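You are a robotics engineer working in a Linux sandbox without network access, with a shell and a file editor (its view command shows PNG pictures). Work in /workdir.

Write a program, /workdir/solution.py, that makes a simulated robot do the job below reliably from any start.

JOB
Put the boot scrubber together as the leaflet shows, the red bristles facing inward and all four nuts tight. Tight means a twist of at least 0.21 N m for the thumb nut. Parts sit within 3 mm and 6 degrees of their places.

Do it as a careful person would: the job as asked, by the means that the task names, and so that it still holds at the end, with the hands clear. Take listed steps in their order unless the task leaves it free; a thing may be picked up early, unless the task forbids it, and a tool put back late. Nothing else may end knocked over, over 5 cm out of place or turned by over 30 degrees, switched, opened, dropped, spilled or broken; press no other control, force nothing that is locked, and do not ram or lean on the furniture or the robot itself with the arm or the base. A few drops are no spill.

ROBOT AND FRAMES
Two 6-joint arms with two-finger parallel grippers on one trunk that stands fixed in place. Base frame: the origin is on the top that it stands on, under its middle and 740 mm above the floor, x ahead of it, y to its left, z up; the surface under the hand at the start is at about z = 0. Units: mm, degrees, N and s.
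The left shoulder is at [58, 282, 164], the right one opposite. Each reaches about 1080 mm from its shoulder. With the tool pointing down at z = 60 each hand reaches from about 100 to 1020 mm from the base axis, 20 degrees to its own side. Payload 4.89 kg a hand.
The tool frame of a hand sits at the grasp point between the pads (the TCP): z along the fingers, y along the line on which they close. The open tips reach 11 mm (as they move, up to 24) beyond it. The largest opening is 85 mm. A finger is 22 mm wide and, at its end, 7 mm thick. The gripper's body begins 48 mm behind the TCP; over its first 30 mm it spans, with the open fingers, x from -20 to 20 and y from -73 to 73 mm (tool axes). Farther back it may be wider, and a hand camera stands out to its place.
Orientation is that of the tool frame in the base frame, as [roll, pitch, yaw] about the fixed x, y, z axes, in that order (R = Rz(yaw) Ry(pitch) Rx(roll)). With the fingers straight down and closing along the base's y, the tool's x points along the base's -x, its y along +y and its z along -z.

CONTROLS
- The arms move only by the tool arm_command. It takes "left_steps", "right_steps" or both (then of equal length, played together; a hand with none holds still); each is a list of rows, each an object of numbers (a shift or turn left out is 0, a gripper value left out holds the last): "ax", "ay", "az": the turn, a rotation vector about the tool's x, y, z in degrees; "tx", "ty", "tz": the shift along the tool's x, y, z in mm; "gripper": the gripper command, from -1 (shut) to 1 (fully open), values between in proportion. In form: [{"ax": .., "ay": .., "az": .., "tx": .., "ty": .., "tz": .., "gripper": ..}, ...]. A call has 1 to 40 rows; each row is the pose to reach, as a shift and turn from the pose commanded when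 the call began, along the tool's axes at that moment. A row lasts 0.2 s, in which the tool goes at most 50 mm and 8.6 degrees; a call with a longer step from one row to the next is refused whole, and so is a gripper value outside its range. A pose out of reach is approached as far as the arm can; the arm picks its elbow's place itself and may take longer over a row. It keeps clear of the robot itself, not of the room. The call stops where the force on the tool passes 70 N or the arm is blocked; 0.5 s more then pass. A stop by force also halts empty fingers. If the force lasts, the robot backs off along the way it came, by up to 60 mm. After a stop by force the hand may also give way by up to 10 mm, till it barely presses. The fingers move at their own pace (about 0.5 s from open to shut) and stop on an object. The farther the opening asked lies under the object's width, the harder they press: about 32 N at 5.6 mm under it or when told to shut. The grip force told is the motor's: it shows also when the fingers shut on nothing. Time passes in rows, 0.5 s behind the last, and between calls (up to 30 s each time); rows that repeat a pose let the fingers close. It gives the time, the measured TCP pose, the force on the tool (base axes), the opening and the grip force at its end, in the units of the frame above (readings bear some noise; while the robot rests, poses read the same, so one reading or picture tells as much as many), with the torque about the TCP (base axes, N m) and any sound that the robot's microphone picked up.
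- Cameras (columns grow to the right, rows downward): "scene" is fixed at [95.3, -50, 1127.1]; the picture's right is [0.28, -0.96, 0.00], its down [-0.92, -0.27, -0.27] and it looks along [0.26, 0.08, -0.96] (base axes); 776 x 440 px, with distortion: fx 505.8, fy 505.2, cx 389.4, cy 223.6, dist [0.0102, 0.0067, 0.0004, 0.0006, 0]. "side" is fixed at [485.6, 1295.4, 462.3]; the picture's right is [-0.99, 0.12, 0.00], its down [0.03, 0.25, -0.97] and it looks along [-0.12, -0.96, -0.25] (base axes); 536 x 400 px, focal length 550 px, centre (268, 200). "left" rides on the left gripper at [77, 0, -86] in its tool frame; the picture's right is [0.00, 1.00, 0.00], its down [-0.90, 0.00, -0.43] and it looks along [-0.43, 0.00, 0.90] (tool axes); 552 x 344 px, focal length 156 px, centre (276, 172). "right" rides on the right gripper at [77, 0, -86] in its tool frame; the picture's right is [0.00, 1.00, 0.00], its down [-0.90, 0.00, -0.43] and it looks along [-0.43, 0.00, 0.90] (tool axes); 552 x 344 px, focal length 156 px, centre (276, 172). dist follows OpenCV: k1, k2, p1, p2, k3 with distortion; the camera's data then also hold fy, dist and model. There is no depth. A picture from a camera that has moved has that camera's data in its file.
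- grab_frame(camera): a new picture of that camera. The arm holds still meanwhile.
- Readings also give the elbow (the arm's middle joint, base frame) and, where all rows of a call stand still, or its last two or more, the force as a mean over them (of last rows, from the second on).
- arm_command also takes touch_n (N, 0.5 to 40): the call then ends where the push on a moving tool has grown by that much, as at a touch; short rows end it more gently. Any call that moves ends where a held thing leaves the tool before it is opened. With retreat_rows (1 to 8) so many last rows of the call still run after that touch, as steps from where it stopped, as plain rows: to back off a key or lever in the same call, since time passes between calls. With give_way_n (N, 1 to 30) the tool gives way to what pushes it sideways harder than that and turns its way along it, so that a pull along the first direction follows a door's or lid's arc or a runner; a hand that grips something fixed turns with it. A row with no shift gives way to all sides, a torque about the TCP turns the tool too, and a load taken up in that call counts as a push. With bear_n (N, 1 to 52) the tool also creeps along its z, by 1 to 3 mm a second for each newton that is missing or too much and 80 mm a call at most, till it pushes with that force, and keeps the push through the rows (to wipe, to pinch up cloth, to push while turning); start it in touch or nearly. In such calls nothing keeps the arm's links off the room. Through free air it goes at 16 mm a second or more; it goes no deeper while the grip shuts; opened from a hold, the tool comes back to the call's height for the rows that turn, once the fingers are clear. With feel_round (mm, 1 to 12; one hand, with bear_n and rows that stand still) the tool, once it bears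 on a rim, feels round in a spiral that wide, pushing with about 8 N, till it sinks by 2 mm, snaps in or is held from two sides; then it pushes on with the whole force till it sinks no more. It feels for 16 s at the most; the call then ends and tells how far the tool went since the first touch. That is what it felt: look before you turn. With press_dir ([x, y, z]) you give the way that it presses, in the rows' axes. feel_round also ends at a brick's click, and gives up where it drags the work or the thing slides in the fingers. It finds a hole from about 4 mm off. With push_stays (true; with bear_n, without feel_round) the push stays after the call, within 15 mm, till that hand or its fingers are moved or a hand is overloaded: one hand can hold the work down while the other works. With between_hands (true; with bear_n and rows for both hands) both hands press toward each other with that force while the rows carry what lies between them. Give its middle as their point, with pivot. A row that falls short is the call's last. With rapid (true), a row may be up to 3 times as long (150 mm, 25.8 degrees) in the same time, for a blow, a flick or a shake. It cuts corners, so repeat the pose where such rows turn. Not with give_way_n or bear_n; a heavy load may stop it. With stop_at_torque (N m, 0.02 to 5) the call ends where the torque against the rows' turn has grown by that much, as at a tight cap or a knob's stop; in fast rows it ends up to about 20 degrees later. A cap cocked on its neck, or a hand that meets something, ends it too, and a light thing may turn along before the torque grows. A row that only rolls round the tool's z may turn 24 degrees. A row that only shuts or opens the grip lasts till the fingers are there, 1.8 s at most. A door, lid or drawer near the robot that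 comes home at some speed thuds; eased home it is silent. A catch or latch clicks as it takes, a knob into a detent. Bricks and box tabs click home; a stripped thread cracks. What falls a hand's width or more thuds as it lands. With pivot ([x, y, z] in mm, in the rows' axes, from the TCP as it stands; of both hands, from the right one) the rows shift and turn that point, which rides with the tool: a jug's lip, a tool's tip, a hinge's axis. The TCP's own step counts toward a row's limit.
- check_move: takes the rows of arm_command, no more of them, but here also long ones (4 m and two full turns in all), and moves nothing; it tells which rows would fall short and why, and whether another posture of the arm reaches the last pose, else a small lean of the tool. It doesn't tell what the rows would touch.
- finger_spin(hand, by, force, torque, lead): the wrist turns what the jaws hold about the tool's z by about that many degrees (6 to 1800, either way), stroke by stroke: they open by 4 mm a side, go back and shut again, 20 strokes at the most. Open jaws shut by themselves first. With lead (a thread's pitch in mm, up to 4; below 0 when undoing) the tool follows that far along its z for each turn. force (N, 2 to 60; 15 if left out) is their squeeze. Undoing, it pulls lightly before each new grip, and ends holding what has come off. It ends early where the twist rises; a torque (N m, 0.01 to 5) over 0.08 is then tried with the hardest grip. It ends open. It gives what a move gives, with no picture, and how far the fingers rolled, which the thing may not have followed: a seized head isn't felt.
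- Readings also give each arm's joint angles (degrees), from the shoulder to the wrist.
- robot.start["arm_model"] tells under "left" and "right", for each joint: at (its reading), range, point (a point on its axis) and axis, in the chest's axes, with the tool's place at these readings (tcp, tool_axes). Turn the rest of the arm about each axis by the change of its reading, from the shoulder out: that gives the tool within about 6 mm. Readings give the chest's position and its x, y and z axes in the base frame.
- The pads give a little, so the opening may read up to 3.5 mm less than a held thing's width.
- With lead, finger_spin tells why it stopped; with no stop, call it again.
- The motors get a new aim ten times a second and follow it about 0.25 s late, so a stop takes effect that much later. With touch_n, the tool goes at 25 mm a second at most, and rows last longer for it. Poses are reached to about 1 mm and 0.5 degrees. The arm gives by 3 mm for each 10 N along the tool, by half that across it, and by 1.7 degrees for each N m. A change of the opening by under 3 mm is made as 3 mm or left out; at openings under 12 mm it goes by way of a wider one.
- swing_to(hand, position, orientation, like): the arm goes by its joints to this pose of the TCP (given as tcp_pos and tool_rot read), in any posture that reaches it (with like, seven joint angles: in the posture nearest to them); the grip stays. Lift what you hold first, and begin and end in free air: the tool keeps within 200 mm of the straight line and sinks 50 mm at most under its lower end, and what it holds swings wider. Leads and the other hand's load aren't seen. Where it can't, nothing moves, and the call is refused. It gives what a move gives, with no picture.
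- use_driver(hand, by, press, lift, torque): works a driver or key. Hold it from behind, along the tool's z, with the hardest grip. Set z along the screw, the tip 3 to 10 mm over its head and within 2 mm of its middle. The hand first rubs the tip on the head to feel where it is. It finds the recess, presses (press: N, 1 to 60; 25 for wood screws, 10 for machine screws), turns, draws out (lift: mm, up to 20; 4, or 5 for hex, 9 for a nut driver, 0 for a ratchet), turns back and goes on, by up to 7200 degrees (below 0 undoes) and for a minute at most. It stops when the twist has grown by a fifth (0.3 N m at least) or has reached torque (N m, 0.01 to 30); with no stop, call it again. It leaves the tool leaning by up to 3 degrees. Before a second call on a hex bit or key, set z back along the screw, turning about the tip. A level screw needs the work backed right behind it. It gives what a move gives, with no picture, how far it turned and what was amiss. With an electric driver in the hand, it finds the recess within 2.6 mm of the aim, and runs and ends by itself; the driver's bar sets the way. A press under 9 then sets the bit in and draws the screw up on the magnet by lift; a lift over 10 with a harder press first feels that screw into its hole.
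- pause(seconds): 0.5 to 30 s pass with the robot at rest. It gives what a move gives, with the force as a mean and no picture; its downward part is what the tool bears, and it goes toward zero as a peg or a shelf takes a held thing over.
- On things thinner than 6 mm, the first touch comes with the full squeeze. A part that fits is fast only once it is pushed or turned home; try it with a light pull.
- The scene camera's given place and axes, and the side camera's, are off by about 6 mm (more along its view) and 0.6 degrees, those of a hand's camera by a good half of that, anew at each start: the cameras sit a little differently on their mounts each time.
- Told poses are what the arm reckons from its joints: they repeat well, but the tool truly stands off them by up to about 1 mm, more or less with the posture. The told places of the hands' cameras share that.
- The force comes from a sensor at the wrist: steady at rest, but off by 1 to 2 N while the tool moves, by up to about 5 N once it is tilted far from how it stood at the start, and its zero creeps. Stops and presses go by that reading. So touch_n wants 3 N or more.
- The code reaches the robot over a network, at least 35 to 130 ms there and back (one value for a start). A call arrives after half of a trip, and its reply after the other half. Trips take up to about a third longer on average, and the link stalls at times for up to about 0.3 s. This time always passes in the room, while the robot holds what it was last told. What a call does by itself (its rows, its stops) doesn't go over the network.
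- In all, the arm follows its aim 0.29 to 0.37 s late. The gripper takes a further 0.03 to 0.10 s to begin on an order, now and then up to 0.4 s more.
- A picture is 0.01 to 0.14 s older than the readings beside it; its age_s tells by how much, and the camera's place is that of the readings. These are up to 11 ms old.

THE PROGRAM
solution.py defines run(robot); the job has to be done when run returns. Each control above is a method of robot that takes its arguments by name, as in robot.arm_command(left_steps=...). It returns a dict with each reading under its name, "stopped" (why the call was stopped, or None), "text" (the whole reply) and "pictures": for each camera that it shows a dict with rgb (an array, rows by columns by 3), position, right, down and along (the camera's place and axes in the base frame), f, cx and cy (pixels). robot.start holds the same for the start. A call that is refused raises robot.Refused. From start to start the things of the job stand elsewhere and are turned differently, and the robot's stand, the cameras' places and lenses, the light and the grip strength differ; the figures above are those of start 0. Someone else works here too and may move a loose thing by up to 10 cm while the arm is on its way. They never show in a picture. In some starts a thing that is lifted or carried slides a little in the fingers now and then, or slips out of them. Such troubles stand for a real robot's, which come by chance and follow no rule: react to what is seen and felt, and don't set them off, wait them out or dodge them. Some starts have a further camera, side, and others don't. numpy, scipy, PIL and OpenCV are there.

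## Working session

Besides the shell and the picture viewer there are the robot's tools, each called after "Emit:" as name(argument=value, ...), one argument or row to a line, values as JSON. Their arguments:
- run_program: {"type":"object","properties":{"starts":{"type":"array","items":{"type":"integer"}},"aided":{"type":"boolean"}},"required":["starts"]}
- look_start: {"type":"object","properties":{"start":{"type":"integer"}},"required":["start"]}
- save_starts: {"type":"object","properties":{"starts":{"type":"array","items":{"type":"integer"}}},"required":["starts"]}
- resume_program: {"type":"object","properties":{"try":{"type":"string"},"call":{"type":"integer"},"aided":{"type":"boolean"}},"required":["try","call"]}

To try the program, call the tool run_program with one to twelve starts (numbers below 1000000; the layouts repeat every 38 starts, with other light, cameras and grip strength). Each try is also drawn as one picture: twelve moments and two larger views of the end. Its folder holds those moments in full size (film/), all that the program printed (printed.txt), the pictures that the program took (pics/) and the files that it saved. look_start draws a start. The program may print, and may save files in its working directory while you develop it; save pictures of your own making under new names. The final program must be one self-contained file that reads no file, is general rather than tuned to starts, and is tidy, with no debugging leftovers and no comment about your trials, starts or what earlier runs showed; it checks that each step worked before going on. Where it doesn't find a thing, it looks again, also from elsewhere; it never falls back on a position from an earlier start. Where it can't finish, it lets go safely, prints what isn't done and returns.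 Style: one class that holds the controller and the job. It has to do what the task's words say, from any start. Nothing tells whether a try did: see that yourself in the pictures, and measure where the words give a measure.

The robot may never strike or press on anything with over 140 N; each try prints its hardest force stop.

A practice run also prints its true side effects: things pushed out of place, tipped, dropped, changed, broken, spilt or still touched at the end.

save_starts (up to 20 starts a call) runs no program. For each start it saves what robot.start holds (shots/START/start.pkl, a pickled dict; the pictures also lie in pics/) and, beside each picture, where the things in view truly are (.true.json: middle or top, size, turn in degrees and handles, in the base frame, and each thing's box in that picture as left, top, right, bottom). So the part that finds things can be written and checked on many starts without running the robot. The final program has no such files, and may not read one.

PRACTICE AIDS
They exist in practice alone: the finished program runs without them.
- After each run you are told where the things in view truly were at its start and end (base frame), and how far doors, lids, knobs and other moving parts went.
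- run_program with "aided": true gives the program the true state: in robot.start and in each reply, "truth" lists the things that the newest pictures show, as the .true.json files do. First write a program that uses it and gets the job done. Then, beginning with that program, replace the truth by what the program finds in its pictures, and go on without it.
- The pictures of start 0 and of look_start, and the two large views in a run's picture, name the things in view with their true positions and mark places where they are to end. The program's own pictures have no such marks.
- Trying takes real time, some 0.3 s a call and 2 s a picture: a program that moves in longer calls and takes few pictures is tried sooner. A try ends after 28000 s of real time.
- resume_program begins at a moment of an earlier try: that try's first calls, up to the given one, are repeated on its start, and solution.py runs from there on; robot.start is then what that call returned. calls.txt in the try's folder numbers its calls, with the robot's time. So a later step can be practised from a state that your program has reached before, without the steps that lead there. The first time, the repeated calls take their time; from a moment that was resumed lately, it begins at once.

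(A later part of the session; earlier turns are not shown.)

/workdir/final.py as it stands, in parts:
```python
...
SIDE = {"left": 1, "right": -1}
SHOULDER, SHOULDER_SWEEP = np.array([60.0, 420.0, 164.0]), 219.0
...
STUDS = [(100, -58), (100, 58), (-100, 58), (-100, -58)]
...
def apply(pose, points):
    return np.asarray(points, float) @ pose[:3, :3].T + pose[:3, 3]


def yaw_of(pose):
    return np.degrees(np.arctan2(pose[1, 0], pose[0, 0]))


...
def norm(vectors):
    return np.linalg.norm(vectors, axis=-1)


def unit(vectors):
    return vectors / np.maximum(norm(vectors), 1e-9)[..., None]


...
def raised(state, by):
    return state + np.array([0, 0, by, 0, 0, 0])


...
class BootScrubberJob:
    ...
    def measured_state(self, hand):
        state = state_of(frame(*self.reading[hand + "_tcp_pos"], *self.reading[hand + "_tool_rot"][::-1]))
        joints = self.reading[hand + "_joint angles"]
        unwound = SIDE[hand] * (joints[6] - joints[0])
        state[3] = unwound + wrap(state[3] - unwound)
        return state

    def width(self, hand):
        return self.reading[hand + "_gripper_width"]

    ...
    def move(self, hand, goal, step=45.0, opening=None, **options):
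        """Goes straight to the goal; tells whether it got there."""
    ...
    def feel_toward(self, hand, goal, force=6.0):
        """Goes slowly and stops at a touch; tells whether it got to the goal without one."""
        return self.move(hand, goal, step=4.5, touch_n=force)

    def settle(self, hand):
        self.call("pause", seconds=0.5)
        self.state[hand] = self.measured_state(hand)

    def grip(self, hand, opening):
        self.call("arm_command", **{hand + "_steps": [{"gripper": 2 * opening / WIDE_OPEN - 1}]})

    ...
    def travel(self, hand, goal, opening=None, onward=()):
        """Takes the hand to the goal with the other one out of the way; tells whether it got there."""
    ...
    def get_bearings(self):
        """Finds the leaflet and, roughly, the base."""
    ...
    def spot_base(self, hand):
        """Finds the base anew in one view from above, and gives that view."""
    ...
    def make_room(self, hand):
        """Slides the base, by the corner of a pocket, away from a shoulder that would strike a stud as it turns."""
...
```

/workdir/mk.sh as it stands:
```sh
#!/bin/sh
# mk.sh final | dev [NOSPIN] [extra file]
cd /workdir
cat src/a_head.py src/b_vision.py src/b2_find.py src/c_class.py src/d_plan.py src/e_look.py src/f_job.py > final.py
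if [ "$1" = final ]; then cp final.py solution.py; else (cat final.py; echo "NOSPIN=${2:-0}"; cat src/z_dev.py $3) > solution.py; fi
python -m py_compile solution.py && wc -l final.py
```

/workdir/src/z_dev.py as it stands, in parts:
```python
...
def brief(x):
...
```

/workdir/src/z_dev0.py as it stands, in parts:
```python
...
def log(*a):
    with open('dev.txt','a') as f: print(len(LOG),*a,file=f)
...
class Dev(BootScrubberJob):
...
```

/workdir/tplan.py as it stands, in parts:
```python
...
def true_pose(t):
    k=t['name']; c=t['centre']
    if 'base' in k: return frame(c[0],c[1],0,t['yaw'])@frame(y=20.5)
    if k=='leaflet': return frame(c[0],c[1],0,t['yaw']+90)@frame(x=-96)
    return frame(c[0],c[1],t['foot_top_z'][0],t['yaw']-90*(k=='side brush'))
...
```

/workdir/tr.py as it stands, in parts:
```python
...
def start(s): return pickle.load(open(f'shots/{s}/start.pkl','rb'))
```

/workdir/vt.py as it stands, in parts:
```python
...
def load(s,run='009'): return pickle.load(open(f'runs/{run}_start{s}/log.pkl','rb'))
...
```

```bash
cd /workdir && sed -n 1,12p runs/024_start200/dev.txt | cut -c1-250; echo ...; grep -v "hardest press of base, trunk or arm so far: 63 N$" runs/024_start200/dev.txt | tail -32 | cut -c1-260; cat src/d_plan.py
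```

```text
0 0 get_bearings -> None [210.2 141.9   0.  -95.7][550. 119.   0.  -1.]
0 31 drag left [209.2  91.7  16. ] [ 19.9 -33.6   0. ] -3 -> None 
1 53 drag left [210.6  98.1  16. ] [ 23.2 -36.9   0. ] -3 -> None 
2 73 drag left [218.7  89.   16. ] [ 17.1 -27.6   0. ] -3 -> None 
13 122 locate_base right [-1.4  4.2 -2.9 -0.1  0.1  0.1] -> None [219.6 139.4   0.  -94.1] mount [-1.4  4.2 -2.9 -0.1  0.1  0.1] like 0.74
13 122 review 340 1.6s + -
13 122 review 340 1.7s + <sid8 [435 -62  18] 13 0.88> <thu11 [ 366 -202   10] 0 0.95> -
13 122 review 340 1.6s + <sid8 [414  23  18] -176 0.93> <thu11 [253 -53  10] 0 0.92> <thu11 [110 -77  10] 0 0.91> <thu11 [313 -51  10] 0 0.92> <spa6 [257  81  23] 0 0.67> -
13 122 survey right -> None <sid8 [437 -65  18] 8 0.94> <sid8 [414  23  18] -176 0.93> <thu11 [ 366 -202   10] 0 0.95> <thu11 [253 -53  10] 0 0.92> <thu11 [110 -77  10] 0 0.91> <thu11 [313 -51  10] 0 0.92> <spa6 [257  81  23] 0 0.67>
23 188 locate_base left [ 2.6 -1.2 -0.   0.1  0.1  0.2] -> None [219.5 139.9   0.  -94.5] mount [ 2.6 -1.2 -0.   0.1  0.1  0.2] like 0.45
23 188 review 340 1.9s + <sol0 [157 579  22] 124 0.91> <sol0 [357 593  22] 131 0.89> <sol0 [287 427  22] 94 0.91> <spa6 [363 494  23] 0 0.91> <mud3 [457 431  32] 113 0.80> <spa6 [494 615  23] 0 0.85> -
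23 188 review 340 2.2s + <spa6 [421 295  23] 0 0.91> <spa6 [538 469  23] 0 0.86> -
...
92 709 shows left <> [269.6  35.7 105.5 -94.5] 6.00 False -> True d 0.9 like 0.85
92 709 insert left (100 58 105.50 0) -> True 
92 709 tighten left (100 58 105.50 0) -> True 
92 709 fit thumb nut (100 58 105.50 0) -> None 
93 714 review 170 0.2s + -
93 714 inspect left <thu11 [110 -77  10] 0 0.00> 90.00 -> <thu11 [110 -77  10] 0 0.90> true [ 0.5 -0.6  0.4] tilt 0 yaw -124.0
94 717 shows left <> [109.5 -77.4   0.1   0. ] 3.50 False -> True d 0.7 like 0.87
95 726 pick left <thu11 [110 -77  10] 0 0.90> (-100 58 105.50 0) -> True [109. -78.  96.  90.   0.   0.] w 32.8 direct True
96 730 follow_load left -> <> slid [ 0.  0. -0.] 0.0 w 32.8 true [ 0.6 -0.8  0.3] tilt 0 yaw -128.0
96 730 base_stayed left <> -> True d 2.6 like 0.62
96 744 TEXT arm_command the left tool went since the first touch: [0.0, 0.0, -0.5] | stopped in row 3 (left hand): it sank and bears again, or is held from two sides; the commanded pose is now the measured one
96 744 lower_in left (-100 58 105.50 0) 4 -> True proud -0.5 force [-0.7, 0.8, 1.5]
97 747 shows left <> [285.1 235.1 105.5 -94.5] 6.00 False -> True d 1.6 like 0.88
97 747 insert left (-100 58 105.50 0) -> True 
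97 747 tighten left (-100 58 105.50 0) -> True 
97 747 fit thumb nut (-100 58 105.50 0) -> None 
97 750 TEXT arm_command the left upper arm leant on something, up to 34 N | stopped in row 5 (left hand): the arm was blocked; the commanded pose is now the measured one
97 750 SHORT [ -29.7 -276.8  -12.8   29.1   -0.2   -0.4] [330. 650. 195.  43.   0.   0.]
98 784 review 170 0.1s + -
98 784 inspect right <thu11 [ 366 -202   10] 0 0.00> 0.00 -> <thu11 [ 367 -203   10] 0 0.93> true [0.3 0.1 0.4] tilt 0 yaw 160.0
98 786 TEXT arm_command the left upper arm leant on something, up to 71 N | hardest press of base, trunk or arm so far: 63 N | stopped in row 4 (left hand): the arm was blocked (upper arm on something outside); the commanded pose is now the measured one
99 790 shows right <> [ 366.7 -203.1    0.1    0. ] 3.50 False -> True d 0.3 like 0.93
100 799 pick right <thu11 [ 367 -203   10] 0 0.93> (-100 -58 105.50 0) -> True [ 366. -203.   97.   -0.    0.    0.] w 32.5 direct True
101 847 follow_load right -> <> slid [0. 0. 0.] 0.0 w 32.5 true [-0.8  0.7 -0.3] tilt 0 yaw 156.0
101 847 base_stayed right <> -> True d 2.3 like 0.88
101 855 TEXT arm_command the right tool went since the first touch: [2.2, 0.2, -8.9] | hardest press of base, trunk or arm so far: 63 N | stopped in row 3 (right hand): it sank and bears again, or is held from two sides; the commanded pose is now the measured 
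101 855 lower_in right (-100 -58 105.50 0) 4 -> True proud -0.1 force [0.0, -0.2, 1.9]
102 858 shows right <> [168.9 243.3 105.5 -94.1] 6.00 False -> True d 2.8 like 0.87
102 858 insert right (-100 -58 105.50 0) -> True 
102 858 tighten right (-100 -58 105.50 0) -> True 
102 858 fit thumb nut (-100 -58 105.50 0) -> None 
102 909 END 14 cpu 82

    # ---------------------------------------------------------------- choosing grasps and places

    def rate_grasps(self, hand, part, states):
        """A merit for each way to take the part (below 0: not possible) and the opening to come with."""
        merit, openings = np.full(len(states), -1.0), np.zeros(len(states))
        for spare in (18, 12, 8):
            opening = part.rest.width + spare
            approach = [backed(states, by) for by in (0, 20, 45, 75)]
            arm = np.min([self.arm_room(hand, s, opening) for s in approach], axis=0)
            keep = np.flatnonzero((arm > 0) & (lowest(states, hand_balls(opening)) > 1))
            if not len(keep):
                continue
            room = np.min([self.hand_room(hand, s[keep], opening, skip=part) for s in approach], axis=0)
            value = 50 + 3 * np.minimum(room, 7) + 0.3 * np.minimum(room, 25) + np.minimum(arm[keep], 15) + 0.7 * spare
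            better = (value > merit[keep]) & (room > 1)
            merit[keep[better]], openings[keep[better]] = value[better], opening
        return merit, openings

    def seat_states(self, hand, kind, seat, held):
        """The tool states that put a part, held like this, into the seat; the best come first."""
        spec = KIT[kind]
        states = holding_states(self.base[hand] @ frame(*seat), held, spec.period)
        opening, turns = (50, (-70, -45, -20, 0, 20)) if kind == "thumb nut" else (spec.size[1] + 7, (0,))
        passed = [states + [0, 0, z, turn, 0, 0] for z in (0, spec.entry + HOVER - seat[2]) for turn in turns]
        arm = np.min([self.arm_room(hand, s, opening) for s in passed], axis=0)
        room = np.min([self.hand_room(hand, s, opening) for s in passed], axis=0)
        merit = 3 * np.minimum(room, 12) + np.minimum(arm, 25) - np.abs(states[:, 3] - self.state[hand][3]) / 30
        return [states[i] for i in np.argsort(-merit) if arm[i] > 0 and room[i] > -3]

    def grasps(self, hand, part, seat):
        """Ways to take the part: first those that serve to fit it, then those that serve to set it aside."""
        rest = part.rest
        standing = rest.upright and lies_level(part)
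        leans, slides = [-45, 45, *range(-50, 51, 10)], (0,) if KIT[part.kind].round else range(-57, 58, 19)
        for variety in [()] * int(standing) + [(leans, slides), (leans, slides, min(9, rest.size[2] - rest.tip - 9))]:
            states, plain = grasp_states(part, *variety), not variety
            merit, openings = self.rate_grasps(hand, part, states)
            fingers = tool_axes(states)[..., 2]
            turned = [fingers @ part.pose[:3, :3] @ frame(0, 0, 0, 0, *release)[2, :3] for release in rest.releases[:-1]]
            steep = -np.maximum(fingers[:, 2], -1 if rest.upright or not turned else np.min(turned, axis=0))
            merit *= 1 - np.arccos(np.clip(steep, 0, 1)) / 2.5 - norm((states[:, :3] - middle_of(part))[:, :2]) / 800
            order = np.argsort(np.abs(states[:, 3] - self.state[hand][3]) / 30 - merit)
            offered = []
            for i in order[merit[order] > 0]:
                if len(offered) > 4 or any(norm(states[i] - state) < 18 for state in offered):
                    continue
                held = np.linalg.inv(tool_frame(states[i])) @ part.pose
                direct = plain or part.kind == "mud plate" and tilt_of(part.pose) < 10
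                if not direct or self.seat_states(hand, part.kind, seat, held):
                    offered.append(states[i])
                    yield Record(state=states[i], opening=openings[i], held=held, direct=direct, merit=merit[i] + 100 * plain)

    def aside_states(self, hand, pitch, roll):
        """States that set the load down with this pitch and roll on a free part of the bench; the best come first."""
        load = self.load[hand]
        opening = load.rest.width + 7
        turns = holding_states(frame(pitch=pitch, roll=roll), load.held, 30)
        under_part, under_hand = (lowest(turns[:1], balls)[0] for balls in (load_balls(load), hand_balls(opening)))
        if tool_axes(turns[0])[2, 2] > -0.35 or under_hand < under_part - 9:
            return []
        spots = np.array(list(itertools.product(range(170, 530, 25), range(-450, 451, 25), [10])), float)
        spots = spots[norm(np.abs(spots[:, :2]) - SHOULDER[:2]) > 290]
        free = self.clearance(hand, spots) - max(KIT[load.kind].size) / 2
        worth = np.minimum(free, 45) - norm(spots[:, :2] - self.state[hand][:2]) / 15
        best = np.argsort(-worth)[:24]
        states = np.concatenate([turns + [x, y, -min(under_part, under_hand - 1.5), 0, 0, 0] for x, y, _ in spots[best]])
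        passed = [states, raised(states, 70), backed(states, 75)]
        arm = np.min([self.arm_room(hand, s, opening, load) for s in passed], axis=0)
        room = np.min([self.hand_room(hand, s, opening, load) for s in passed], axis=0)
        merit = (np.repeat(worth[best], len(turns)) + 2 * np.minimum(room, 30) + np.minimum(arm, 40)
                 - np.abs(states[:, 3] - self.state[hand][3]) / 20)
        return [states[i] for i in np.argsort(-merit) if arm[i] > 5 and room[i] > 8]

    def free_direction(self, hand, part):
        """The shift along the bench that takes the part farthest from its neighbours and from the robot."""
        shifts = np.array([frame(yaw=yaw)[:3, 0] * 70 for yaw in range(0, 360, 20)])
        passed = outline_of(part) + np.linspace(shifts / 5, shifts, 5)[:, :, None]
        ends = middle_of(part) + shifts
        merit = (np.minimum(self.clearance(hand, passed, part).min(-1), 30).mean(0)
                 + np.minimum(norm(np.abs(ends[:, :2]) - SHOULDER[:2]), 280) / 5 - norm(ends[:, :2] - BENCH_MIDDLE) / 30)
        return shifts[merit.argmax()]

    def viewpoints(self, hand, point, heights, offsets, heading):
        """Upright states from which the camera has the point in clear view; the best come first.

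        The camera is one of the heights above the point, which lies one of the offsets toward the fingers.
        """
        headings = wrap(heading) + np.arange(-360, 361, 15)
        options = np.array(list(itertools.product(range(len(heights)), range(len(offsets)), headings)))
        states = np.zeros((len(options), 6))
        states[:, 3] = options[:, 2]
        axes = tool_axes(states)
        height, offset = (np.take(values, options[:, i].astype(int)) for i, values in enumerate((heights, offsets)))
        eye = point + height[:, None] * UP + offset[:, None] * axes[..., 0]
        states[:, :3] = eye - axes @ CAMERA
        good = ((self.arm_room(hand, states, WIDE_OPEN, self.load[hand]) > 10) & (states[:, 2] > OVER_PARTS + 11)
                & (self.hand_room(hand, states, WIDE_OPEN, self.load[hand]) > 15))
        sight = np.linspace(point, eye, 8) * [1, SIDE[hand], 1]
        for a, b, radius in arm_links(hand, states).trunk:
            good &= segment_distance(sight[1:], a, b).min(0) > radius + 12
        cost = (60 * options[:, 0] + 45 * options[:, 1] + np.abs(wrap(options[:, 2] - heading))
                + np.abs(options[:, 2] - heading) / 20)
        return [states[i] for i in np.argsort(cost) if good[i]]
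```

View /workdir/runs/024_start200/film.png

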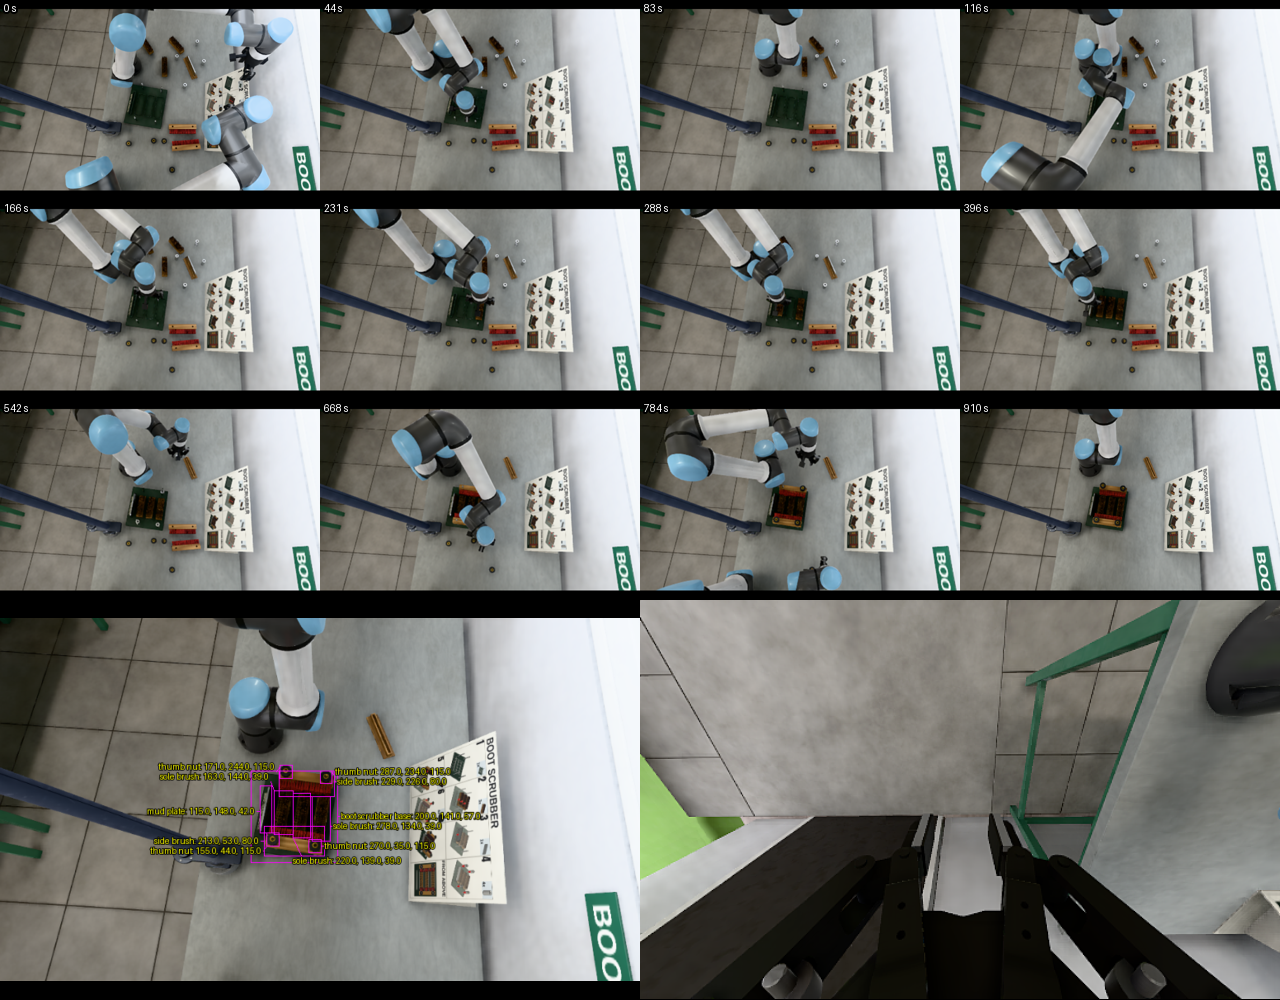

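```bash
cd /workdir && cat > src/x_drag.py <<'EOF'

_mv=Dev.move
def mv(self,hand,goal,**k):
    ok=_mv(self,hand,goal,**k)
    if any(f.name=='drag' for f in traceback.extract_stack()) and not any(f.name=='travel' for f in traceback.extract_stack()):
        log('  mv',ok,goal.round(1),'at',self.measured_state(hand).round(1),'F',self.reading[hand+'_force'],str(self.reading['stopped'])[:90])
    return ok
Dev.move=mv
_sb=Dev.spot_base
def sb(self,hand):
    v=_sb(self,hand)
    log('spot',brief(self.base[hand]),'true',[brief(true_pose(t)) for t in self.reading['truth'] if 'base' in t['name']])
    return v
Dev.spot_base=sb
def asm(self):
    self.get_bearings()
    log('true',[brief(true_pose(t)) for t in self.robot.start['truth'] if 'base' in t['name']])
    for hand in SIDE: self.make_room(hand)
Dev.assemble=asm
Dev.withdraw=lambda self: None
EOF
./mk.sh dev 1 src/x_drag.py; ls old; cat src/b2_find.py | head -80
```

```text
1485 final.py
final_a.py
src_009
src_019


def resting(kind, period, width=0, tip=0.0, pitch=0, roll=0, releases=(), extra=(), glint=0.0, **leeway):
    """One way in which a thing can lie on a level surface; its pose is given from the point under its middle.

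    period: the turn after which it looks the same; width: across the fingers; tip: the height to which
    they reach down; releases: each a pitch and roll at which to let go of it so that it lies better;
    glint: the share of its look that is reflections, which the model doesn't draw; leeway: see likeness.
    """
    model = MODELS[kind] + list(extra)
    corners = corners_of(placed(model, frame(pitch=pitch, roll=roll)))
    low, high = corners.min(0), corners.max(0)
    return Record(kind=kind, model=model, pose=frame(*-(low + high)[:2] / 2, -low[2], 0, pitch, roll), size=high - low,
                  period=period, width=width, tip=tip, upright=not (pitch or roll), glint=glint, leeway=leeway,
                  releases=[*releases, (pitch, roll)], cell=np.clip(norm(high - low) / 45, 1.6, 6), stencils={})


BASE, HOLDER = resting("base", 360), resting("holder", 180)
IN_HOLDER = resting("mud plate", 180, 5, 29.5, releases=[(0, 45), (0, -45)],
                    extra=placed(MODELS["holder"], frame(z=-HOLDER_FLOOR)))
RESTS = [
    resting("sole brush", 180, 36, 11),
    resting("sole brush", 360, 45, 20, roll=95, releases=[(0, 30)]),
    resting("sole brush", 180, 36, 24, roll=180, releases=[(0, 118), (0, -118)]),
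    IN_HOLDER,
    resting("mud plate", 180, 5, 23.5, releases=[(0, 45), (0, -45)], noise=25 * NOISE),
    resting("mud plate", 360, 52, 0.3, roll=90, glint=0.27, noise=NOISE / 8, sheen=0.85,
            extra=[box("sheet", 126, 0.2, 7, 45, y=2.5), box("shade", 150, 0.2, -5, 57, y=-2.4)]),
    resting("spacer sleeve", 1, 22, 28),
    resting("spacer sleeve", 180, 22, 3, pitch=90, releases=[(0, 0), (180, 0)], glint=0.27, noise=8 * NOISE),
    resting("side brush", 360, 54, 9.5),
    resting("side brush", 180, 36, 14, roll=90, releases=[(0, 30), (0, 150)]),
    resting("side brush", 180, 36, 30, roll=-90, releases=[(0, -30), (0, -150)]),
    resting("thumb nut", 1, 33, 3.5),
    resting("thumb nut", 360, 33, 4, pitch=90, releases=[(0, 0)]),
    resting("thumb nut", 1, 33, 1, roll=180, releases=[(90, 0), (-90, 0)]),
]


def upright(kind, pose):
    return Record(kind=kind, rest=next(rest for rest in RESTS if rest.kind == kind), pose=pose)


def grasp_states(part, leans=(0,), slides=(0,), lift=0):
    """Tool states that hold the part where it lies, with the fingers' lowest corners at the same height."""
    rest = part.rest
    local = np.array([[slide, 0, rest.tip + lift + 10 + 7 * np.sin(np.radians(abs(lean))), turn, lean, 0]
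                      for turn in range(0, 360, 15 if rest.period == 1 else 180) for lean in leans for slide in slides])
    states = state_of(part.pose @ np.linalg.inv(rest.pose) @ tool_frame(backed(local, tip_reach(rest.width) - 10)))
    states = np.concatenate([states + [0, 0, 0, turn, 0, 0] for turn in (-360, 0, 360)])
    return states[np.abs(states[:, 3]) < 290]


def middle_of(part):
    return apply(part.pose, [0, 0, KIT[part.kind].size[2] / 2])


def outline_of(part):
    return apply(part.pose, load_balls(Record(kind=part.kind, held=np.eye(4)))[:, :3])


def floor_of(part):
    """The height of what the part lies on."""
    return (part.pose @ np.linalg.inv(part.rest.pose))[2, 3]


def lies_level(part):
    return abs(floor_of(part)) < 0.01


def solids_of(things):
    return [solid for thing in things for solid in placed(thing.rest.model, thing.pose)]


def stencils(rest, ground):
    """How the thing looks from straight above on a ground of this brightness, for each of its turns."""
    if ground not in rest.stencils:
        reach = int(norm(rest.size[:2]) / 2 / rest.cell) + 4
        cells = np.dstack(np.meshgrid(*[np.arange(-reach, reach + 1)] * 2))
        above = Record(told=frame(z=1e4, roll=180), mount=np.zeros(6), focal=1e4 / rest.cell, centre=reach,
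```

Emit:
run_program(
  starts=[200,124,162],
  aided=true,
)

```text
start 200: the program ran to its end; ended at 78 s after 37 calls; force stops 0; side effects: none; picture: runs/025_start200/film.png
truly, at the start (base frame, mm): boot scrubber base middle [190.0, 154.0, 57.0], turned -96.0 degrees; sole brush middle [155.0, 578.0, 23.0], turned -55.0 degrees; sole brush middle [357.0, 592.0, 23.0], turned 131.0 degrees; sole brush middle [286.0, 426.0, 23.0], turned 94.0 degrees; mud plate middle [456.0, 435.0, 32.0], turned -67.0 degrees; side brush middle [416.0, 25.0, 18.0], turned -86.0 degrees; side brush middle [438.0, -65.0, 18.0], turned 99.0 degrees; spacer sleeve middle [493.0, 615.0, 23.0], turned 126.0 degrees; spacer sleeve middle [363.0, 495.0, 23.0], turned -153.0 degrees; spacer sleeve middle [537.0, 470.0, 23.0], turned 21.0 degrees; spacer sleeve middle [421.0, 296.0, 23.0], turned 5.0 degrees; thumb nut middle [110.0, -78.0, 10.0], turned -124.0 degrees; thumb nut middle [313.0, -50.0, 10.0], turned 124.0 degrees; thumb nut middle [253.0, -52.0, 10.0], turned 5.0 degrees; thumb nut middle [367.0, -203.0, 10.0], turned 160.0 degrees; leaflet middle [647.0, 121.0, 133.0], turned -91.0 degrees
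truly, at the end (base frame, mm): boot scrubber base middle [204.0, 133.0, 57.0], turned -93.0 degrees; sole brush middle [155.0, 578.0, 23.0], turned -55.0 degrees; sole brush middle [357.0, 592.0, 23.0], turned 131.0 degrees; sole brush middle [286.0, 426.0, 23.0], turned 94.0 degrees; mud plate middle [456.0, 435.0, 32.0], turned -67.0 degrees; side brush middle [416.0, 25.0, 18.0], turned -86.0 degrees; side brush middle [438.0, -65.0, 18.0], turned 99.0 degrees; spacer sleeve middle [493.0, 615.0, 23.0], turned 126.0 degrees; spacer sleeve middle [363.0, 495.0, 23.0], turned -153.0 degrees; spacer sleeve middle [537.0, 470.0, 23.0], turned 21.0 degrees; spacer sleeve middle [421.0, 296.0, 23.0], turned 5.0 degrees; thumb nut middle [110.0, -78.0, 10.0], turned -124.0 degrees; thumb nut middle [313.0, -50.0, 10.0], turned 124.0 degrees; thumb nut middle [253.0, -52.0, 10.0], turned 5.0 degrees; thumb nut middle [367.0, -203.0, 10.0], turned 160.0 degrees

start 124: the program ran to its end; ended at 35 s after 15 calls; force stops 0; side effects: none; picture: runs/025_start124/film.png
truly, at the start (base frame, mm): boot scrubber base middle [190.0, 154.0, 57.0], turned -96.0 degrees; sole brush middle [155.0, 578.0, 23.0], turned -55.0 degrees; sole brush middle [357.0, 592.0, 23.0], turned 131.0 degrees; sole brush middle [286.0, 426.0, 23.0], turned 94.0 degrees; mud plate middle [456.0, 435.0, 32.0], turned -67.0 degrees; side brush middle [416.0, 25.0, 18.0], turned -86.0 degrees; side brush middle [438.0, -64.0, 18.0], turned 99.0 degrees; spacer sleeve middle [493.0, 615.0, 23.0], turned 126.0 degrees; spacer sleeve middle [362.0, 495.0, 23.0], turned -153.0 degrees; spacer sleeve middle [537.0, 470.0, 23.0], turned 21.0 degrees; spacer sleeve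 middle [421.0, 296.0, 23.0], turned 5.0 degrees; thumb nut middle [110.0, -78.0, 10.0], turned -124.0 degrees; thumb nut middle [313.0, -50.0, 10.0], turned 125.0 degrees; thumb nut middle [253.0, -52.0, 10.0], turned 5.0 degrees; thumb nut middle [367.0, -203.0, 10.0], turned 160.0 degrees; leaflet middle [647.0, 121.0, 133.0], turned -91.0 degrees
truly, at the end (base frame, mm): boot scrubber base middle [205.0, 127.0, 57.0], turned -93.0 degrees; sole brush middle [155.0, 578.0, 23.0], turned -55.0 degrees; sole brush middle [357.0, 592.0, 23.0], turned 131.0 degrees; sole brush middle [286.0, 426.0, 23.0], turned 94.0 degrees; mud plate middle [456.0, 435.0, 32.0], turned -67.0 degrees; side brush middle [416.0, 25.0, 18.0], turned -86.0 degrees; side brush middle [438.0, -64.0, 18.0], turned 99.0 degrees; spacer sleeve middle [493.0, 615.0, 23.0], turned 126.0 degrees; spacer sleeve middle [362.0, 495.0, 23.0], turned -153.0 degrees; spacer sleeve middle [537.0, 470.0, 23.0], turned 21.0 degrees; spacer sleeve middle [421.0, 296.0, 23.0], turned 5.0 degrees; thumb nut middle [110.0, -78.0, 10.0], turned -124.0 degrees; thumb nut middle [313.0, -50.0, 10.0], turned 125.0 degrees; thumb nut middle [253.0, -52.0, 10.0], turned 5.0 degrees; thumb nut middle [367.0, -203.0, 10.0], turned 160.0 degrees

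start 162: the program ran to its end; ended at 78 s after 37 calls; force stops 1, the hardest at 70 N; side effects: none; picture: runs/025_start162/film.png
truly, at the start (base frame, mm): boot scrubber base middle [190.0, 154.0, 57.0], turned -96.0 degrees; sole brush middle [155.0, 578.0, 23.0], turned -55.0 degrees; sole brush middle [357.0, 592.0, 23.0], turned 131.0 degrees; sole brush middle [286.0, 426.0, 23.0], turned 94.0 degrees; mud plate middle [456.0, 435.0, 32.0], turned -67.0 degrees; side brush middle [416.0, 25.0, 18.0], turned -86.0 degrees; side brush middle [438.0, -65.0, 18.0], turned 99.0 degrees; spacer sleeve middle [493.0, 615.0, 23.0], turned 126.0 degrees; spacer sleeve middle [363.0, 495.0, 23.0], turned -153.0 degrees; spacer sleeve middle [537.0, 470.0, 23.0], turned 21.0 degrees; spacer sleeve middle [421.0, 296.0, 23.0], turned 5.0 degrees; thumb nut middle [110.0, -78.0, 10.0], turned -124.0 degrees; thumb nut middle [313.0, -50.0, 10.0], turned 124.0 degrees; thumb nut middle [253.0, -52.0, 10.0], turned 5.0 degrees; thumb nut middle [367.0, -203.0, 10.0], turned 160.0 degrees; leaflet middle [647.0, 121.0, 133.0], turned -91.0 degrees
truly, at the end (base frame, mm): boot scrubber base middle [216.0, 133.0, 57.0], turned -90.0 degrees; sole brush middle [155.0, 578.0, 23.0], turned -55.0 degrees; sole brush middle [357.0, 592.0, 23.0], turned 131.0 degrees; sole brush middle [286.0, 426.0, 23.0], turned 94.0 degrees; mud plate middle [456.0, 435.0, 32.0], turned -67.0 degrees; side brush middle [416.0, 25.0, 18.0], turned -86.0 degrees; side brush middle [438.0, -65.0, 18.0], turned 99.0 degrees; spacer sleeve middle [493.0, 615.0, 23.0], turned 126.0 degrees; spacer sleeve middle [363.0, 495.0, 23.0], turned -153.0 degrees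; spacer sleeve middle [537.0, 470.0, 23.0], turned 21.0 degrees; spacer sleeve middle [421.0, 296.0, 23.0], turned 5.0 degrees; thumb nut middle [110.0, -78.0, 10.0], turned -124.0 degrees; thumb nut middle [313.0, -50.0, 10.0], turned 124.0 degrees; thumb nut middle [253.0, -52.0, 10.0], turned 5.0 degrees; thumb nut middle [367.0, -203.0, 10.0], turned 160.0 degrees; leaflet middle [647.0, 121.0, 133.0], turned -91.0 degrees
```

```bash
cd /workdir && for s in 200 124 162; do echo == $s; cut -c1-270 runs/025_start$s/dev.txt; done
```

```text
== 200
0 0 get_bearings -> None [210.2 141.9   0.  -95.7][550. 119.   0.  -1.]
0 0 true ['[210.4 151.9   0.  -96. ]']
0 20   mv False [209.2  91.7  25.2   0.    0.    0. ] at [209.2  91.8  47.3  -0.1  -0.   -0. ] F [0.2, 0.6, 0.2] stopped in row 31 (left hand): the force on the tool changed by as much as was asked; the 
0 21   mv True [209.2  91.8  50.3  -0.1   0.   -0. ] at [209.   91.8  50.2  -0.1  -0.   -0.1] F [-0.1, 0.1, -0.1] None
0 28   mv True [229.1  58.2  50.3  -0.1   0.   -0. ] at [229.7  57.8  49.9  -0.1  -0.   -0. ] F [-0.3, 0.2, 0.1] None
0 31   mv True [229.7  57.8 119.9  -0.1   0.   -0.1] at [229.1  58.4 120.7  -0.1  -0.   -0.1] F [0.2, -0.3, -0.3] None
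0 31 drag left [209.2  91.7  16. ] [ 19.9 -33.6   0. ] -3 -> None 
1 34 spot [212.  148.5   0.  -96.1] true ['[210.4 151.9   0.  -96. ]']
1 44   mv False [210.7  98.4  25.2   0.    0.    0. ] at [210.7  98.3  40.2  -0.1  -0.1  -0.1] F [0.2, 0.1, 1.2] stopped in row 35 (left hand): the force on the tool changed by as much as was asked; the 
1 45   mv True [210.7  98.3  43.2  -0.1  -0.1  -0.1] at [210.5  98.4  43.3  -0.1  -0.1  -0.1] F [0.0, -0.1, 0.1] None
1 49   mv False [234.1  61.3  43.2  -0.1  -0.1  -0.1] at [215.7  88.9  43.4  -0.4  -0.5   0.6] F [-0.3, -0.1, 0.3] stopped in row 16 (left hand): the force on the tool changed by as much as was asked; the 
1 52   mv True [215.4  90.1 113.7   0.1   0.1   0.1] at [215.8  90.4 113.1   0.1   0.1   0.1] F [0.2, 0.3, -0.4] None
1 52 drag left [210.7  98.4  16. ] [ 23.4 -37.    0. ] -3 -> None 
2 55 spot [215.2 144.8   0.  -95.4] true ['[213.4 148.2   0.  -95. ]']
2 64   mv False [214.4  94.7  25.2   0.    0.    0. ] at [215.3  94.7  40.3   0.1   0.2   0. ] F [0.2, -0.2, 0.5] stopped in row 35 (left hand): the force on the tool changed by as much as was asked; the 
2 65   mv True [215.3  94.7  43.3   0.1   0.2   0. ] at [215.4  94.9  43.3   0.1   0.2   0. ] F [-0.1, -0.1, 0.3] None
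2 72   mv False [236.1  61.6  43.3   0.1   0.2   0. ] at [228.7  72.1  43.4  -0.3  -0.3   0.9] F [-0.4, 1.4, 0.4] stopped in row 29 (left hand): the force on the tool changed by as much as was asked; the 
2 75   mv True [228.6  72.4 113.3   0.    0.    0.2] at [229.3  72.9 113.    0.1   0.2   0.2] F [0.4, -0.2, -0.2] None
2 75 drag left [214.4  94.7  16. ] [ 20.8 -33.1   0. ] -3 -> None 
3 77 spot [226.2 128.5   0.  -93.4] true ['[224.5 131.9   0.  -93. ]']
3 77 END 0 cpu 5
== 124
0 0 get_bearings -> None [208.4 151.1   0.  -96.5][531. 133.   0.  -1.]
0 0 true ['[210.4 151.9   0.  -96. ]']
0 19   mv False [206.7 101.   25.2   0.    0.    0. ] at [206.9 100.7  40.   -0.1  -0.    0. ] F [-1.0, 0.0, 1.2] stopped in row 35 (left hand): the force on the tool changed by as much as was asked; the 
0 20   mv True [206.9 100.7  43.   -0.1   0.    0. ] at [206.5 101.   42.8  -0.1  -0.    0. ] F [-1.1, 0.3, 0.5] None
0 28   mv False [232.2  60.3  43.   -0.1   0.    0. ] at [228.   66.9  43.5  -0.7  -0.7   1.3] F [-13.1, 21.3, 8.8] None
0 31   mv True [228.   66.9 113.5  -0.7  -0.7   1.3] at [230.9  62.5 112.9  -0.1   0.1  -0. ] F [-0.6, 0.5, 0.2] None
0 31 drag left [206.7 101.   16. ] [ 25.3 -40.4   0. ] -3 -> None 
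1 34 spot [222.  124.6   0.  -93.9] true ['[225.5 125.9   0.  -93. ]']
1 34 END 0 cpu 4
== 162
0 0 get_bearings -> None [212.4 157.9   0.  -96.7][559. 229.   0.  -3.]
0 0 true ['[210.4 151.9   0.  -96. ]']
0 20   mv False [210.5 107.8  25.2   0.    0.    0. ] at [210.6 107.7  40.1   0.   -0.1   0.2] F [0.3, 0.0, 1.1] stopped in row 35 (left hand): the force on the tool changed by as much as was asked; the 
0 21   mv True [210.6 107.7  43.1   0.   -0.1   0.2] at [210.7 107.6  43.    0.   -0.1   0.2] F [0.0, -0.2, 0.4] None
0 25   mv False [239.4  65.5  43.1   0.   -0.1   0.2] at [218.4  91.1  43.2  -0.1  -1.1   0.7] F [-21.6, 13.4, 6.5] None
0 29   mv True [218.4  91.1 113.2   0.   -1.2   0.7] at [223.2  87.8 113.3   0.    0.1   0. ] F [0.2, 0.1, 0.0] None
0 29 drag left [210.5 107.8  16. ] [ 28.8 -42.2   0. ] -3 -> None 
1 31 spot [219.5 153.4   0.  -94.9] true ['[217.5 149.6   0.  -94. ]']
1 41   mv False [219.3 103.2  25.2   0.    0.    0. ] at [219.6 102.4  40.    0.   -0.1   0. ] F [0.0, 0.0, 0.9] stopped in row 35 (left hand): the force on the tool changed by as much as was asked; the 
1 42   mv True [219.6 102.4  43.    0.   -0.1   0. ] at [219.2 102.5  43.    0.   -0.1   0. ] F [0.2, 0.4, 0.2] None
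1 49 TEXT arm_command stopped in row 33 (left hand): the force on the tool passed its limit at 70 N (the readings are from after the stop); the commanded pose is now the measured one
1 49   mv False [244.1  66.4  43.    0.   -0.1   0. ] at [237.2  75.2  43.6  -0.8  -0.9   1.4] F [-1.1, 0.3, 0.6] stopped in row 33 (left hand): the force on the tool passed its limit at 70 N (the reading
1 53   mv True [237.1  75.7 113.6  -0.7  -0.9   1.3] at [237.2  75.7 113.4  -0.7  -0.8   1.2] F [0.1, 0.4, 0.0] None
1 53 drag left [219.3 103.2  16. ] [ 24.5 -36.    0. ] -3 -> None 
2 56 spot [232.7 140.    0.  -91.9] true ['[230.5 135.3   0.  -92. ]']
2 65   mv False [235.   89.9  25.2   0.    0.    0. ] at [235.6  89.7  40.1  -0.2  -0.1   0. ] F [0.2, 0.2, 0.9] stopped in row 35 (left hand): the force on the tool changed by as much as was asked; the 
2 66   mv True [235.6  89.7  43.1  -0.2  -0.1   0. ] at [235.5  89.9  43.   -0.2  -0.1   0. ] F [0.2, -0.1, 0.1] None
2 71   mv False [249.4  68.9  43.1  -0.2  -0.1   0. ] at [243.2  73.5  43.3  -0.4  -1.2   0.7] F [-19.9, 15.3, 7.0] None
2 74   mv True [243.2  73.5 113.3  -0.4  -1.2   0.7] at [248.1  70.  112.9  -0.2  -0.1  -0. ] F [0.3, 0.1, 0.2] None
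2 74 drag left [235.   89.9  16. ] [ 13.8 -20.8   0. ] -3 -> None 
3 77 spot [238.9 137.1   0.  -90.4] true ['[236.5 133.    0.  -90. ]']
3 77 END 0 cpu 5
```

```bash
cd /workdir && grep -l "leant" runs/0{1[0-9],2[0-9]}_*/dev.txt; for f in $(grep -l "leant" runs/0{1[0-9],2[0-9]}_*/dev.txt); do echo $f; grep -A1 "leant" $f | cut -c1-170 | head -6; done; ls -d runs/*_start{10,48,86,124,162,200}; cat > t32.py <<'EOF'
from vt import *
import json,glob
R=[]
for s in range(38):
    for f in glob.glob(f'shots/{s}/pics/*.true.json'):
        T=json.load(open(f)); T=T if isinstance(T,list) else T.get('things',T)
        b=[t for t in T if 'base' in t['name']]
        if b:
            p=true_pose(b[0]); P=apply(p,[(x,y,0) for x,y in STUDS])[:,:2]; C=apply(p,[(x,y,0) for x in(-114,114) for y in(-80,80)])[:,:2]
            R.append((norm(np.abs(P)-SHOULDER[:2]).min().round(),norm(np.abs(C)-SHOULDER[:2]).min().round(),s,p[:2,3].round(),round(yaw_of(p)))); break
for r in sorted(R,key=lambda r:r[0])[:8]: print(r)
print(len(R))
EOF
python t32.py
```

```text
runs/010_start46/dev.txt
runs/013_start48/dev.txt
runs/020_start103/dev.txt
runs/024_start200/dev.txt
runs/010_start46/dev.txt
60 431 TEXT arm_command left joints allow a turn about the tool's z of: [170.0, -170.0] | the left wrist leant on something, up to 70 N | hardest press of base, trunk or 
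60 431 SHORT [-21.4  -1.   10.8  -0.4  15.2   0.1] [526. 259.  86.   2. -40.   0.]
--
62 456 TEXT arm_command left joints allow a turn about the tool's z of: [190.0, -150.0] | the left wrist leant on something, up to 37 N | hardest press of base, trunk or 
62 456 SHORT [-25.1 -37.5 -24.3   0.2  -0.1   0.4] [537. 322.  69.  60. -60.  -0.]
runs/013_start48/dev.txt
0 36 TEXT arm_command the left upper arm leant on something, up to 45 N | hardest press of base, trunk or arm so far: 44 N | stopped in row 6 (left hand): the arm was blo
0 43 TEXT arm_command the left upper arm leant on something, up to 12 N | hardest press of base, trunk or arm so far: 44 N
0 49 TEXT arm_command hardest press of base, trunk or arm so far: 44 N
--
1 52 TEXT arm_command the left upper arm leant on something, up to 27 N | hardest press of base, trunk or arm so far: 44 N | stopped in row 2 (left hand): the arm was blo
1 58 TEXT arm_command the left upper arm leant on something, up to 34 N | hardest press of base, trunk or arm so far: 44 N
runs/020_start103/dev.txt
29 200 TEXT arm_command the left upper arm leant on something, up to 7 N
29 200 pick left <sol0 [125 278  22] 148 0.69> (0 -58 16.00 0) -> True [182. 242. 105. -32. -10.  -0.] w 36.0 direct False
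29 203 TEXT arm_command the left upper arm leant on something, up to 7 N
30 218 review 170 2.5s + -
runs/024_start200/dev.txt
97 750 TEXT arm_command the left upper arm leant on something, up to 34 N | stopped in row 5 (left hand): the arm was blocked; the commanded pose is now the measured one
97 750 SHORT [ -29.7 -276.8  -12.8   29.1   -0.2   -0.4] [330. 650. 195.  43.   0.   0.]
--
98 786 TEXT arm_command the left upper arm leant on something, up to 71 N | hardest press of base, trunk or arm so far: 63 N | stopped in row 4 (left hand): the arm was b
98 789 TEXT arm_command the left upper arm leant on something, up to 14 N | hardest press of base, trunk or arm so far: 63 N
98 790 TEXT pause hardest press of base, trunk or arm so far: 63 N
runs/008_start48
runs/009_start48
runs/013_start48
runs/014_start48
runs/015_start48
runs/016_start48
runs/021_start124
runs/023_start200
runs/024_start200
runs/025_start124
runs/025_start162
runs/025_start200
(np.float64(193.0), np.float64(168.0), 10, array([210., 152.]), -96)
(np.float64(244.0), np.float64(222.0), 4, array([ 242., -109.]), -90)
(np.float64(270.0), np.float64(249.0), 35, array([222.,  70.]), -92)
(np.float64(284.0), np.float64(258.0), 34, array([380., 200.]), -86)
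(np.float64(286.0), np.float64(260.0), 5, array([381., 194.]), -84)
(np.float64(297.0), np.float64(272.0), 26, array([312., -95.]), -90)
(np.float64(317.0), np.float64(292.0), 32, array([295.,  61.]), -14)
(np.float64(324.0), np.float64(298.0), 3, array([347., -92.]), 92)
38ls: cannot access 'runs/*_start10': No such file or directory
ls: cannot access 'runs/*_start86': No such file or directory
```

```bash
cd /workdir && cat > src/x_drag.py <<'EOF'

_mv=Dev.move
def mv(self,hand,goal,**k):
    ok=_mv(self,hand,goal,**k)
    if not any(f.name=='travel' for f in traceback.extract_stack()):
        log('  mv',ok,goal.round(1),'at',(self.measured_state(hand)-goal).round(1),'F',self.reading[hand+'_force'],self.width(hand),str(self.reading['stopped'])[:70])
    return ok
Dev.move=mv
_sb=Dev.spot_base
def sb(self,hand):
    v=_sb(self,hand)
    log('spot',brief(self.base[hand]),'true',[brief(true_pose(t)) for t in self.reading['truth'] if 'base' in t['name']])
    return v
Dev.spot_base=sb
def asm(self):
    self.get_bearings()
    hand='left'
    self.spot_base(hand)
    base=self.base[hand]
    studs=sorted(apply(base, [(x, y, 0) for x, y in STUDS]),key=lambda p:norm(p-SHOULDER))
    away=studs[0]-SHOULDER*[1,1,0]
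    by=232-norm(away)
    st=np.r_[studs[-1][:2],78,np.degrees(np.arctan2(away[1],away[0]))+90,0,0]
    log('travel',self.travel(hand,raised(st,80),30.0,[st]))
    self.feel_toward(hand,st)
    self.grip(hand,0); self.settle(hand)
    log('grip',self.width(hand),self.reading[hand+'_force'])
    for k in range(4):
        self.move(hand,self.state[hand]+np.r_[unit(away)*by/4,0,0,0],step=1.3)
    self.grip(hand,30); self.settle(hand)
    self.move(hand,raised(self.state[hand],80),step=10.0)
    self.spot_base(hand)
Dev.assemble=asm
Dev.withdraw=lambda self: None
EOF
./mk.sh dev 1 src/x_drag.py
```

```text
1485 final.py
```

Emit:
run_program(
  starts=[200,162],
  aided=true,
)

```text
start 200: the program ran to its end; ended at 38 s after 23 calls; force stops 0; side effects: none; picture: runs/026_start200/film.png
truly, at the start (base frame, mm): boot scrubber base middle [190.0, 154.0, 57.0], turned -96.0 degrees; sole brush middle [155.0, 578.0, 23.0], turned -55.0 degrees; sole brush middle [357.0, 592.0, 23.0], turned 131.0 degrees; sole brush middle [286.0, 426.0, 23.0], turned 94.0 degrees; mud plate middle [456.0, 435.0, 32.0], turned -67.0 degrees; side brush middle [416.0, 25.0, 18.0], turned -86.0 degrees; side brush middle [438.0, -65.0, 18.0], turned 99.0 degrees; spacer sleeve middle [493.0, 615.0, 23.0], turned 126.0 degrees; spacer sleeve middle [363.0, 495.0, 23.0], turned -153.0 degrees; spacer sleeve middle [537.0, 470.0, 23.0], turned 21.0 degrees; spacer sleeve middle [421.0, 296.0, 23.0], turned 5.0 degrees; thumb nut middle [110.0, -78.0, 10.0], turned -124.0 degrees; thumb nut middle [313.0, -50.0, 10.0], turned 124.0 degrees; thumb nut middle [253.0, -52.0, 10.0], turned 5.0 degrees; thumb nut middle [367.0, -203.0, 10.0], turned 160.0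 degrees; leaflet middle [647.0, 121.0, 133.0], turned -91.0 degrees
truly, at the end (base frame, mm): boot scrubber base middle [208.0, 126.0, 57.0], turned -96.0 degrees; sole brush middle [155.0, 578.0, 23.0], turned -55.0 degrees; sole brush middle [357.0, 592.0, 23.0], turned 131.0 degrees; sole brush middle [286.0, 426.0, 23.0], turned 94.0 degrees; mud plate middle [456.0, 435.0, 32.0], turned -67.0 degrees; side brush middle [416.0, 25.0, 18.0], turned -86.0 degrees; side brush middle [438.0, -65.0, 18.0], turned 99.0 degrees; spacer sleeve middle [493.0, 615.0, 23.0], turned 126.0 degrees; spacer sleeve middle [363.0, 495.0, 23.0], turned -153.0 degrees; spacer sleeve middle [537.0, 470.0, 23.0], turned 21.0 degrees; spacer sleeve middle [421.0, 296.0, 23.0], turned 5.0 degrees; thumb nut middle [110.0, -78.0, 10.0], turned -124.0 degrees; thumb nut middle [313.0, -50.0, 10.0], turned 124.0 degrees; thumb nut middle [253.0, -52.0, 10.0], turned 5.0 degrees; thumb nut middle [367.0, -203.0, 10.0], turned 160.0 degrees

start 162: the program ran to its end; ended at 39 s after 23 calls; force stops 0; side effects: none; picture: runs/026_start162/film.png
truly, at the start (base frame, mm): boot scrubber base middle [190.0, 154.0, 57.0], turned -96.0 degrees; sole brush middle [155.0, 578.0, 23.0], turned -55.0 degrees; sole brush middle [357.0, 592.0, 23.0], turned 131.0 degrees; sole brush middle [286.0, 426.0, 23.0], turned 94.0 degrees; mud plate middle [456.0, 435.0, 32.0], turned -67.0 degrees; side brush middle [416.0, 25.0, 18.0], turned -86.0 degrees; side brush middle [438.0, -65.0, 18.0], turned 99.0 degrees; spacer sleeve middle [493.0, 615.0, 23.0], turned 126.0 degrees; spacer sleeve middle [363.0, 495.0, 23.0], turned -153.0 degrees; spacer sleeve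 middle [537.0, 470.0, 23.0], turned 21.0 degrees; spacer sleeve middle [421.0, 296.0, 23.0], turned 5.0 degrees; thumb nut middle [110.0, -78.0, 10.0], turned -124.0 degrees; thumb nut middle [313.0, -50.0, 10.0], turned 124.0 degrees; thumb nut middle [253.0, -52.0, 10.0], turned 5.0 degrees; thumb nut middle [367.0, -203.0, 10.0], turned 160.0 degrees; leaflet middle [647.0, 121.0, 133.0], turned -91.0 degrees
truly, at the end (base frame, mm): boot scrubber base middle [208.0, 127.0, 57.0], turned -96.0 degrees; sole brush middle [155.0, 578.0, 23.0], turned -55.0 degrees; sole brush middle [357.0, 592.0, 23.0], turned 131.0 degrees; sole brush middle [286.0, 426.0, 23.0], turned 94.0 degrees; mud plate middle [456.0, 435.0, 32.0], turned -67.0 degrees; side brush middle [416.0, 25.0, 18.0], turned -86.0 degrees; side brush middle [438.0, -65.0, 18.0], turned 99.0 degrees; spacer sleeve middle [493.0, 615.0, 23.0], turned 126.0 degrees; spacer sleeve middle [363.0, 495.0, 23.0], turned -153.0 degrees; spacer sleeve middle [537.0, 470.0, 23.0], turned 21.0 degrees; spacer sleeve middle [421.0, 296.0, 23.0], turned 5.0 degrees; thumb nut middle [110.0, -78.0, 10.0], turned -124.0 degrees; thumb nut middle [313.0, -50.0, 10.0], turned 124.0 degrees; thumb nut middle [253.0, -52.0, 10.0], turned 5.0 degrees; thumb nut middle [367.0, -203.0, 10.0], turned 160.0 degrees; slotted holder middle [456.0, 435.0, 12.0], turned -67.0 degrees
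```

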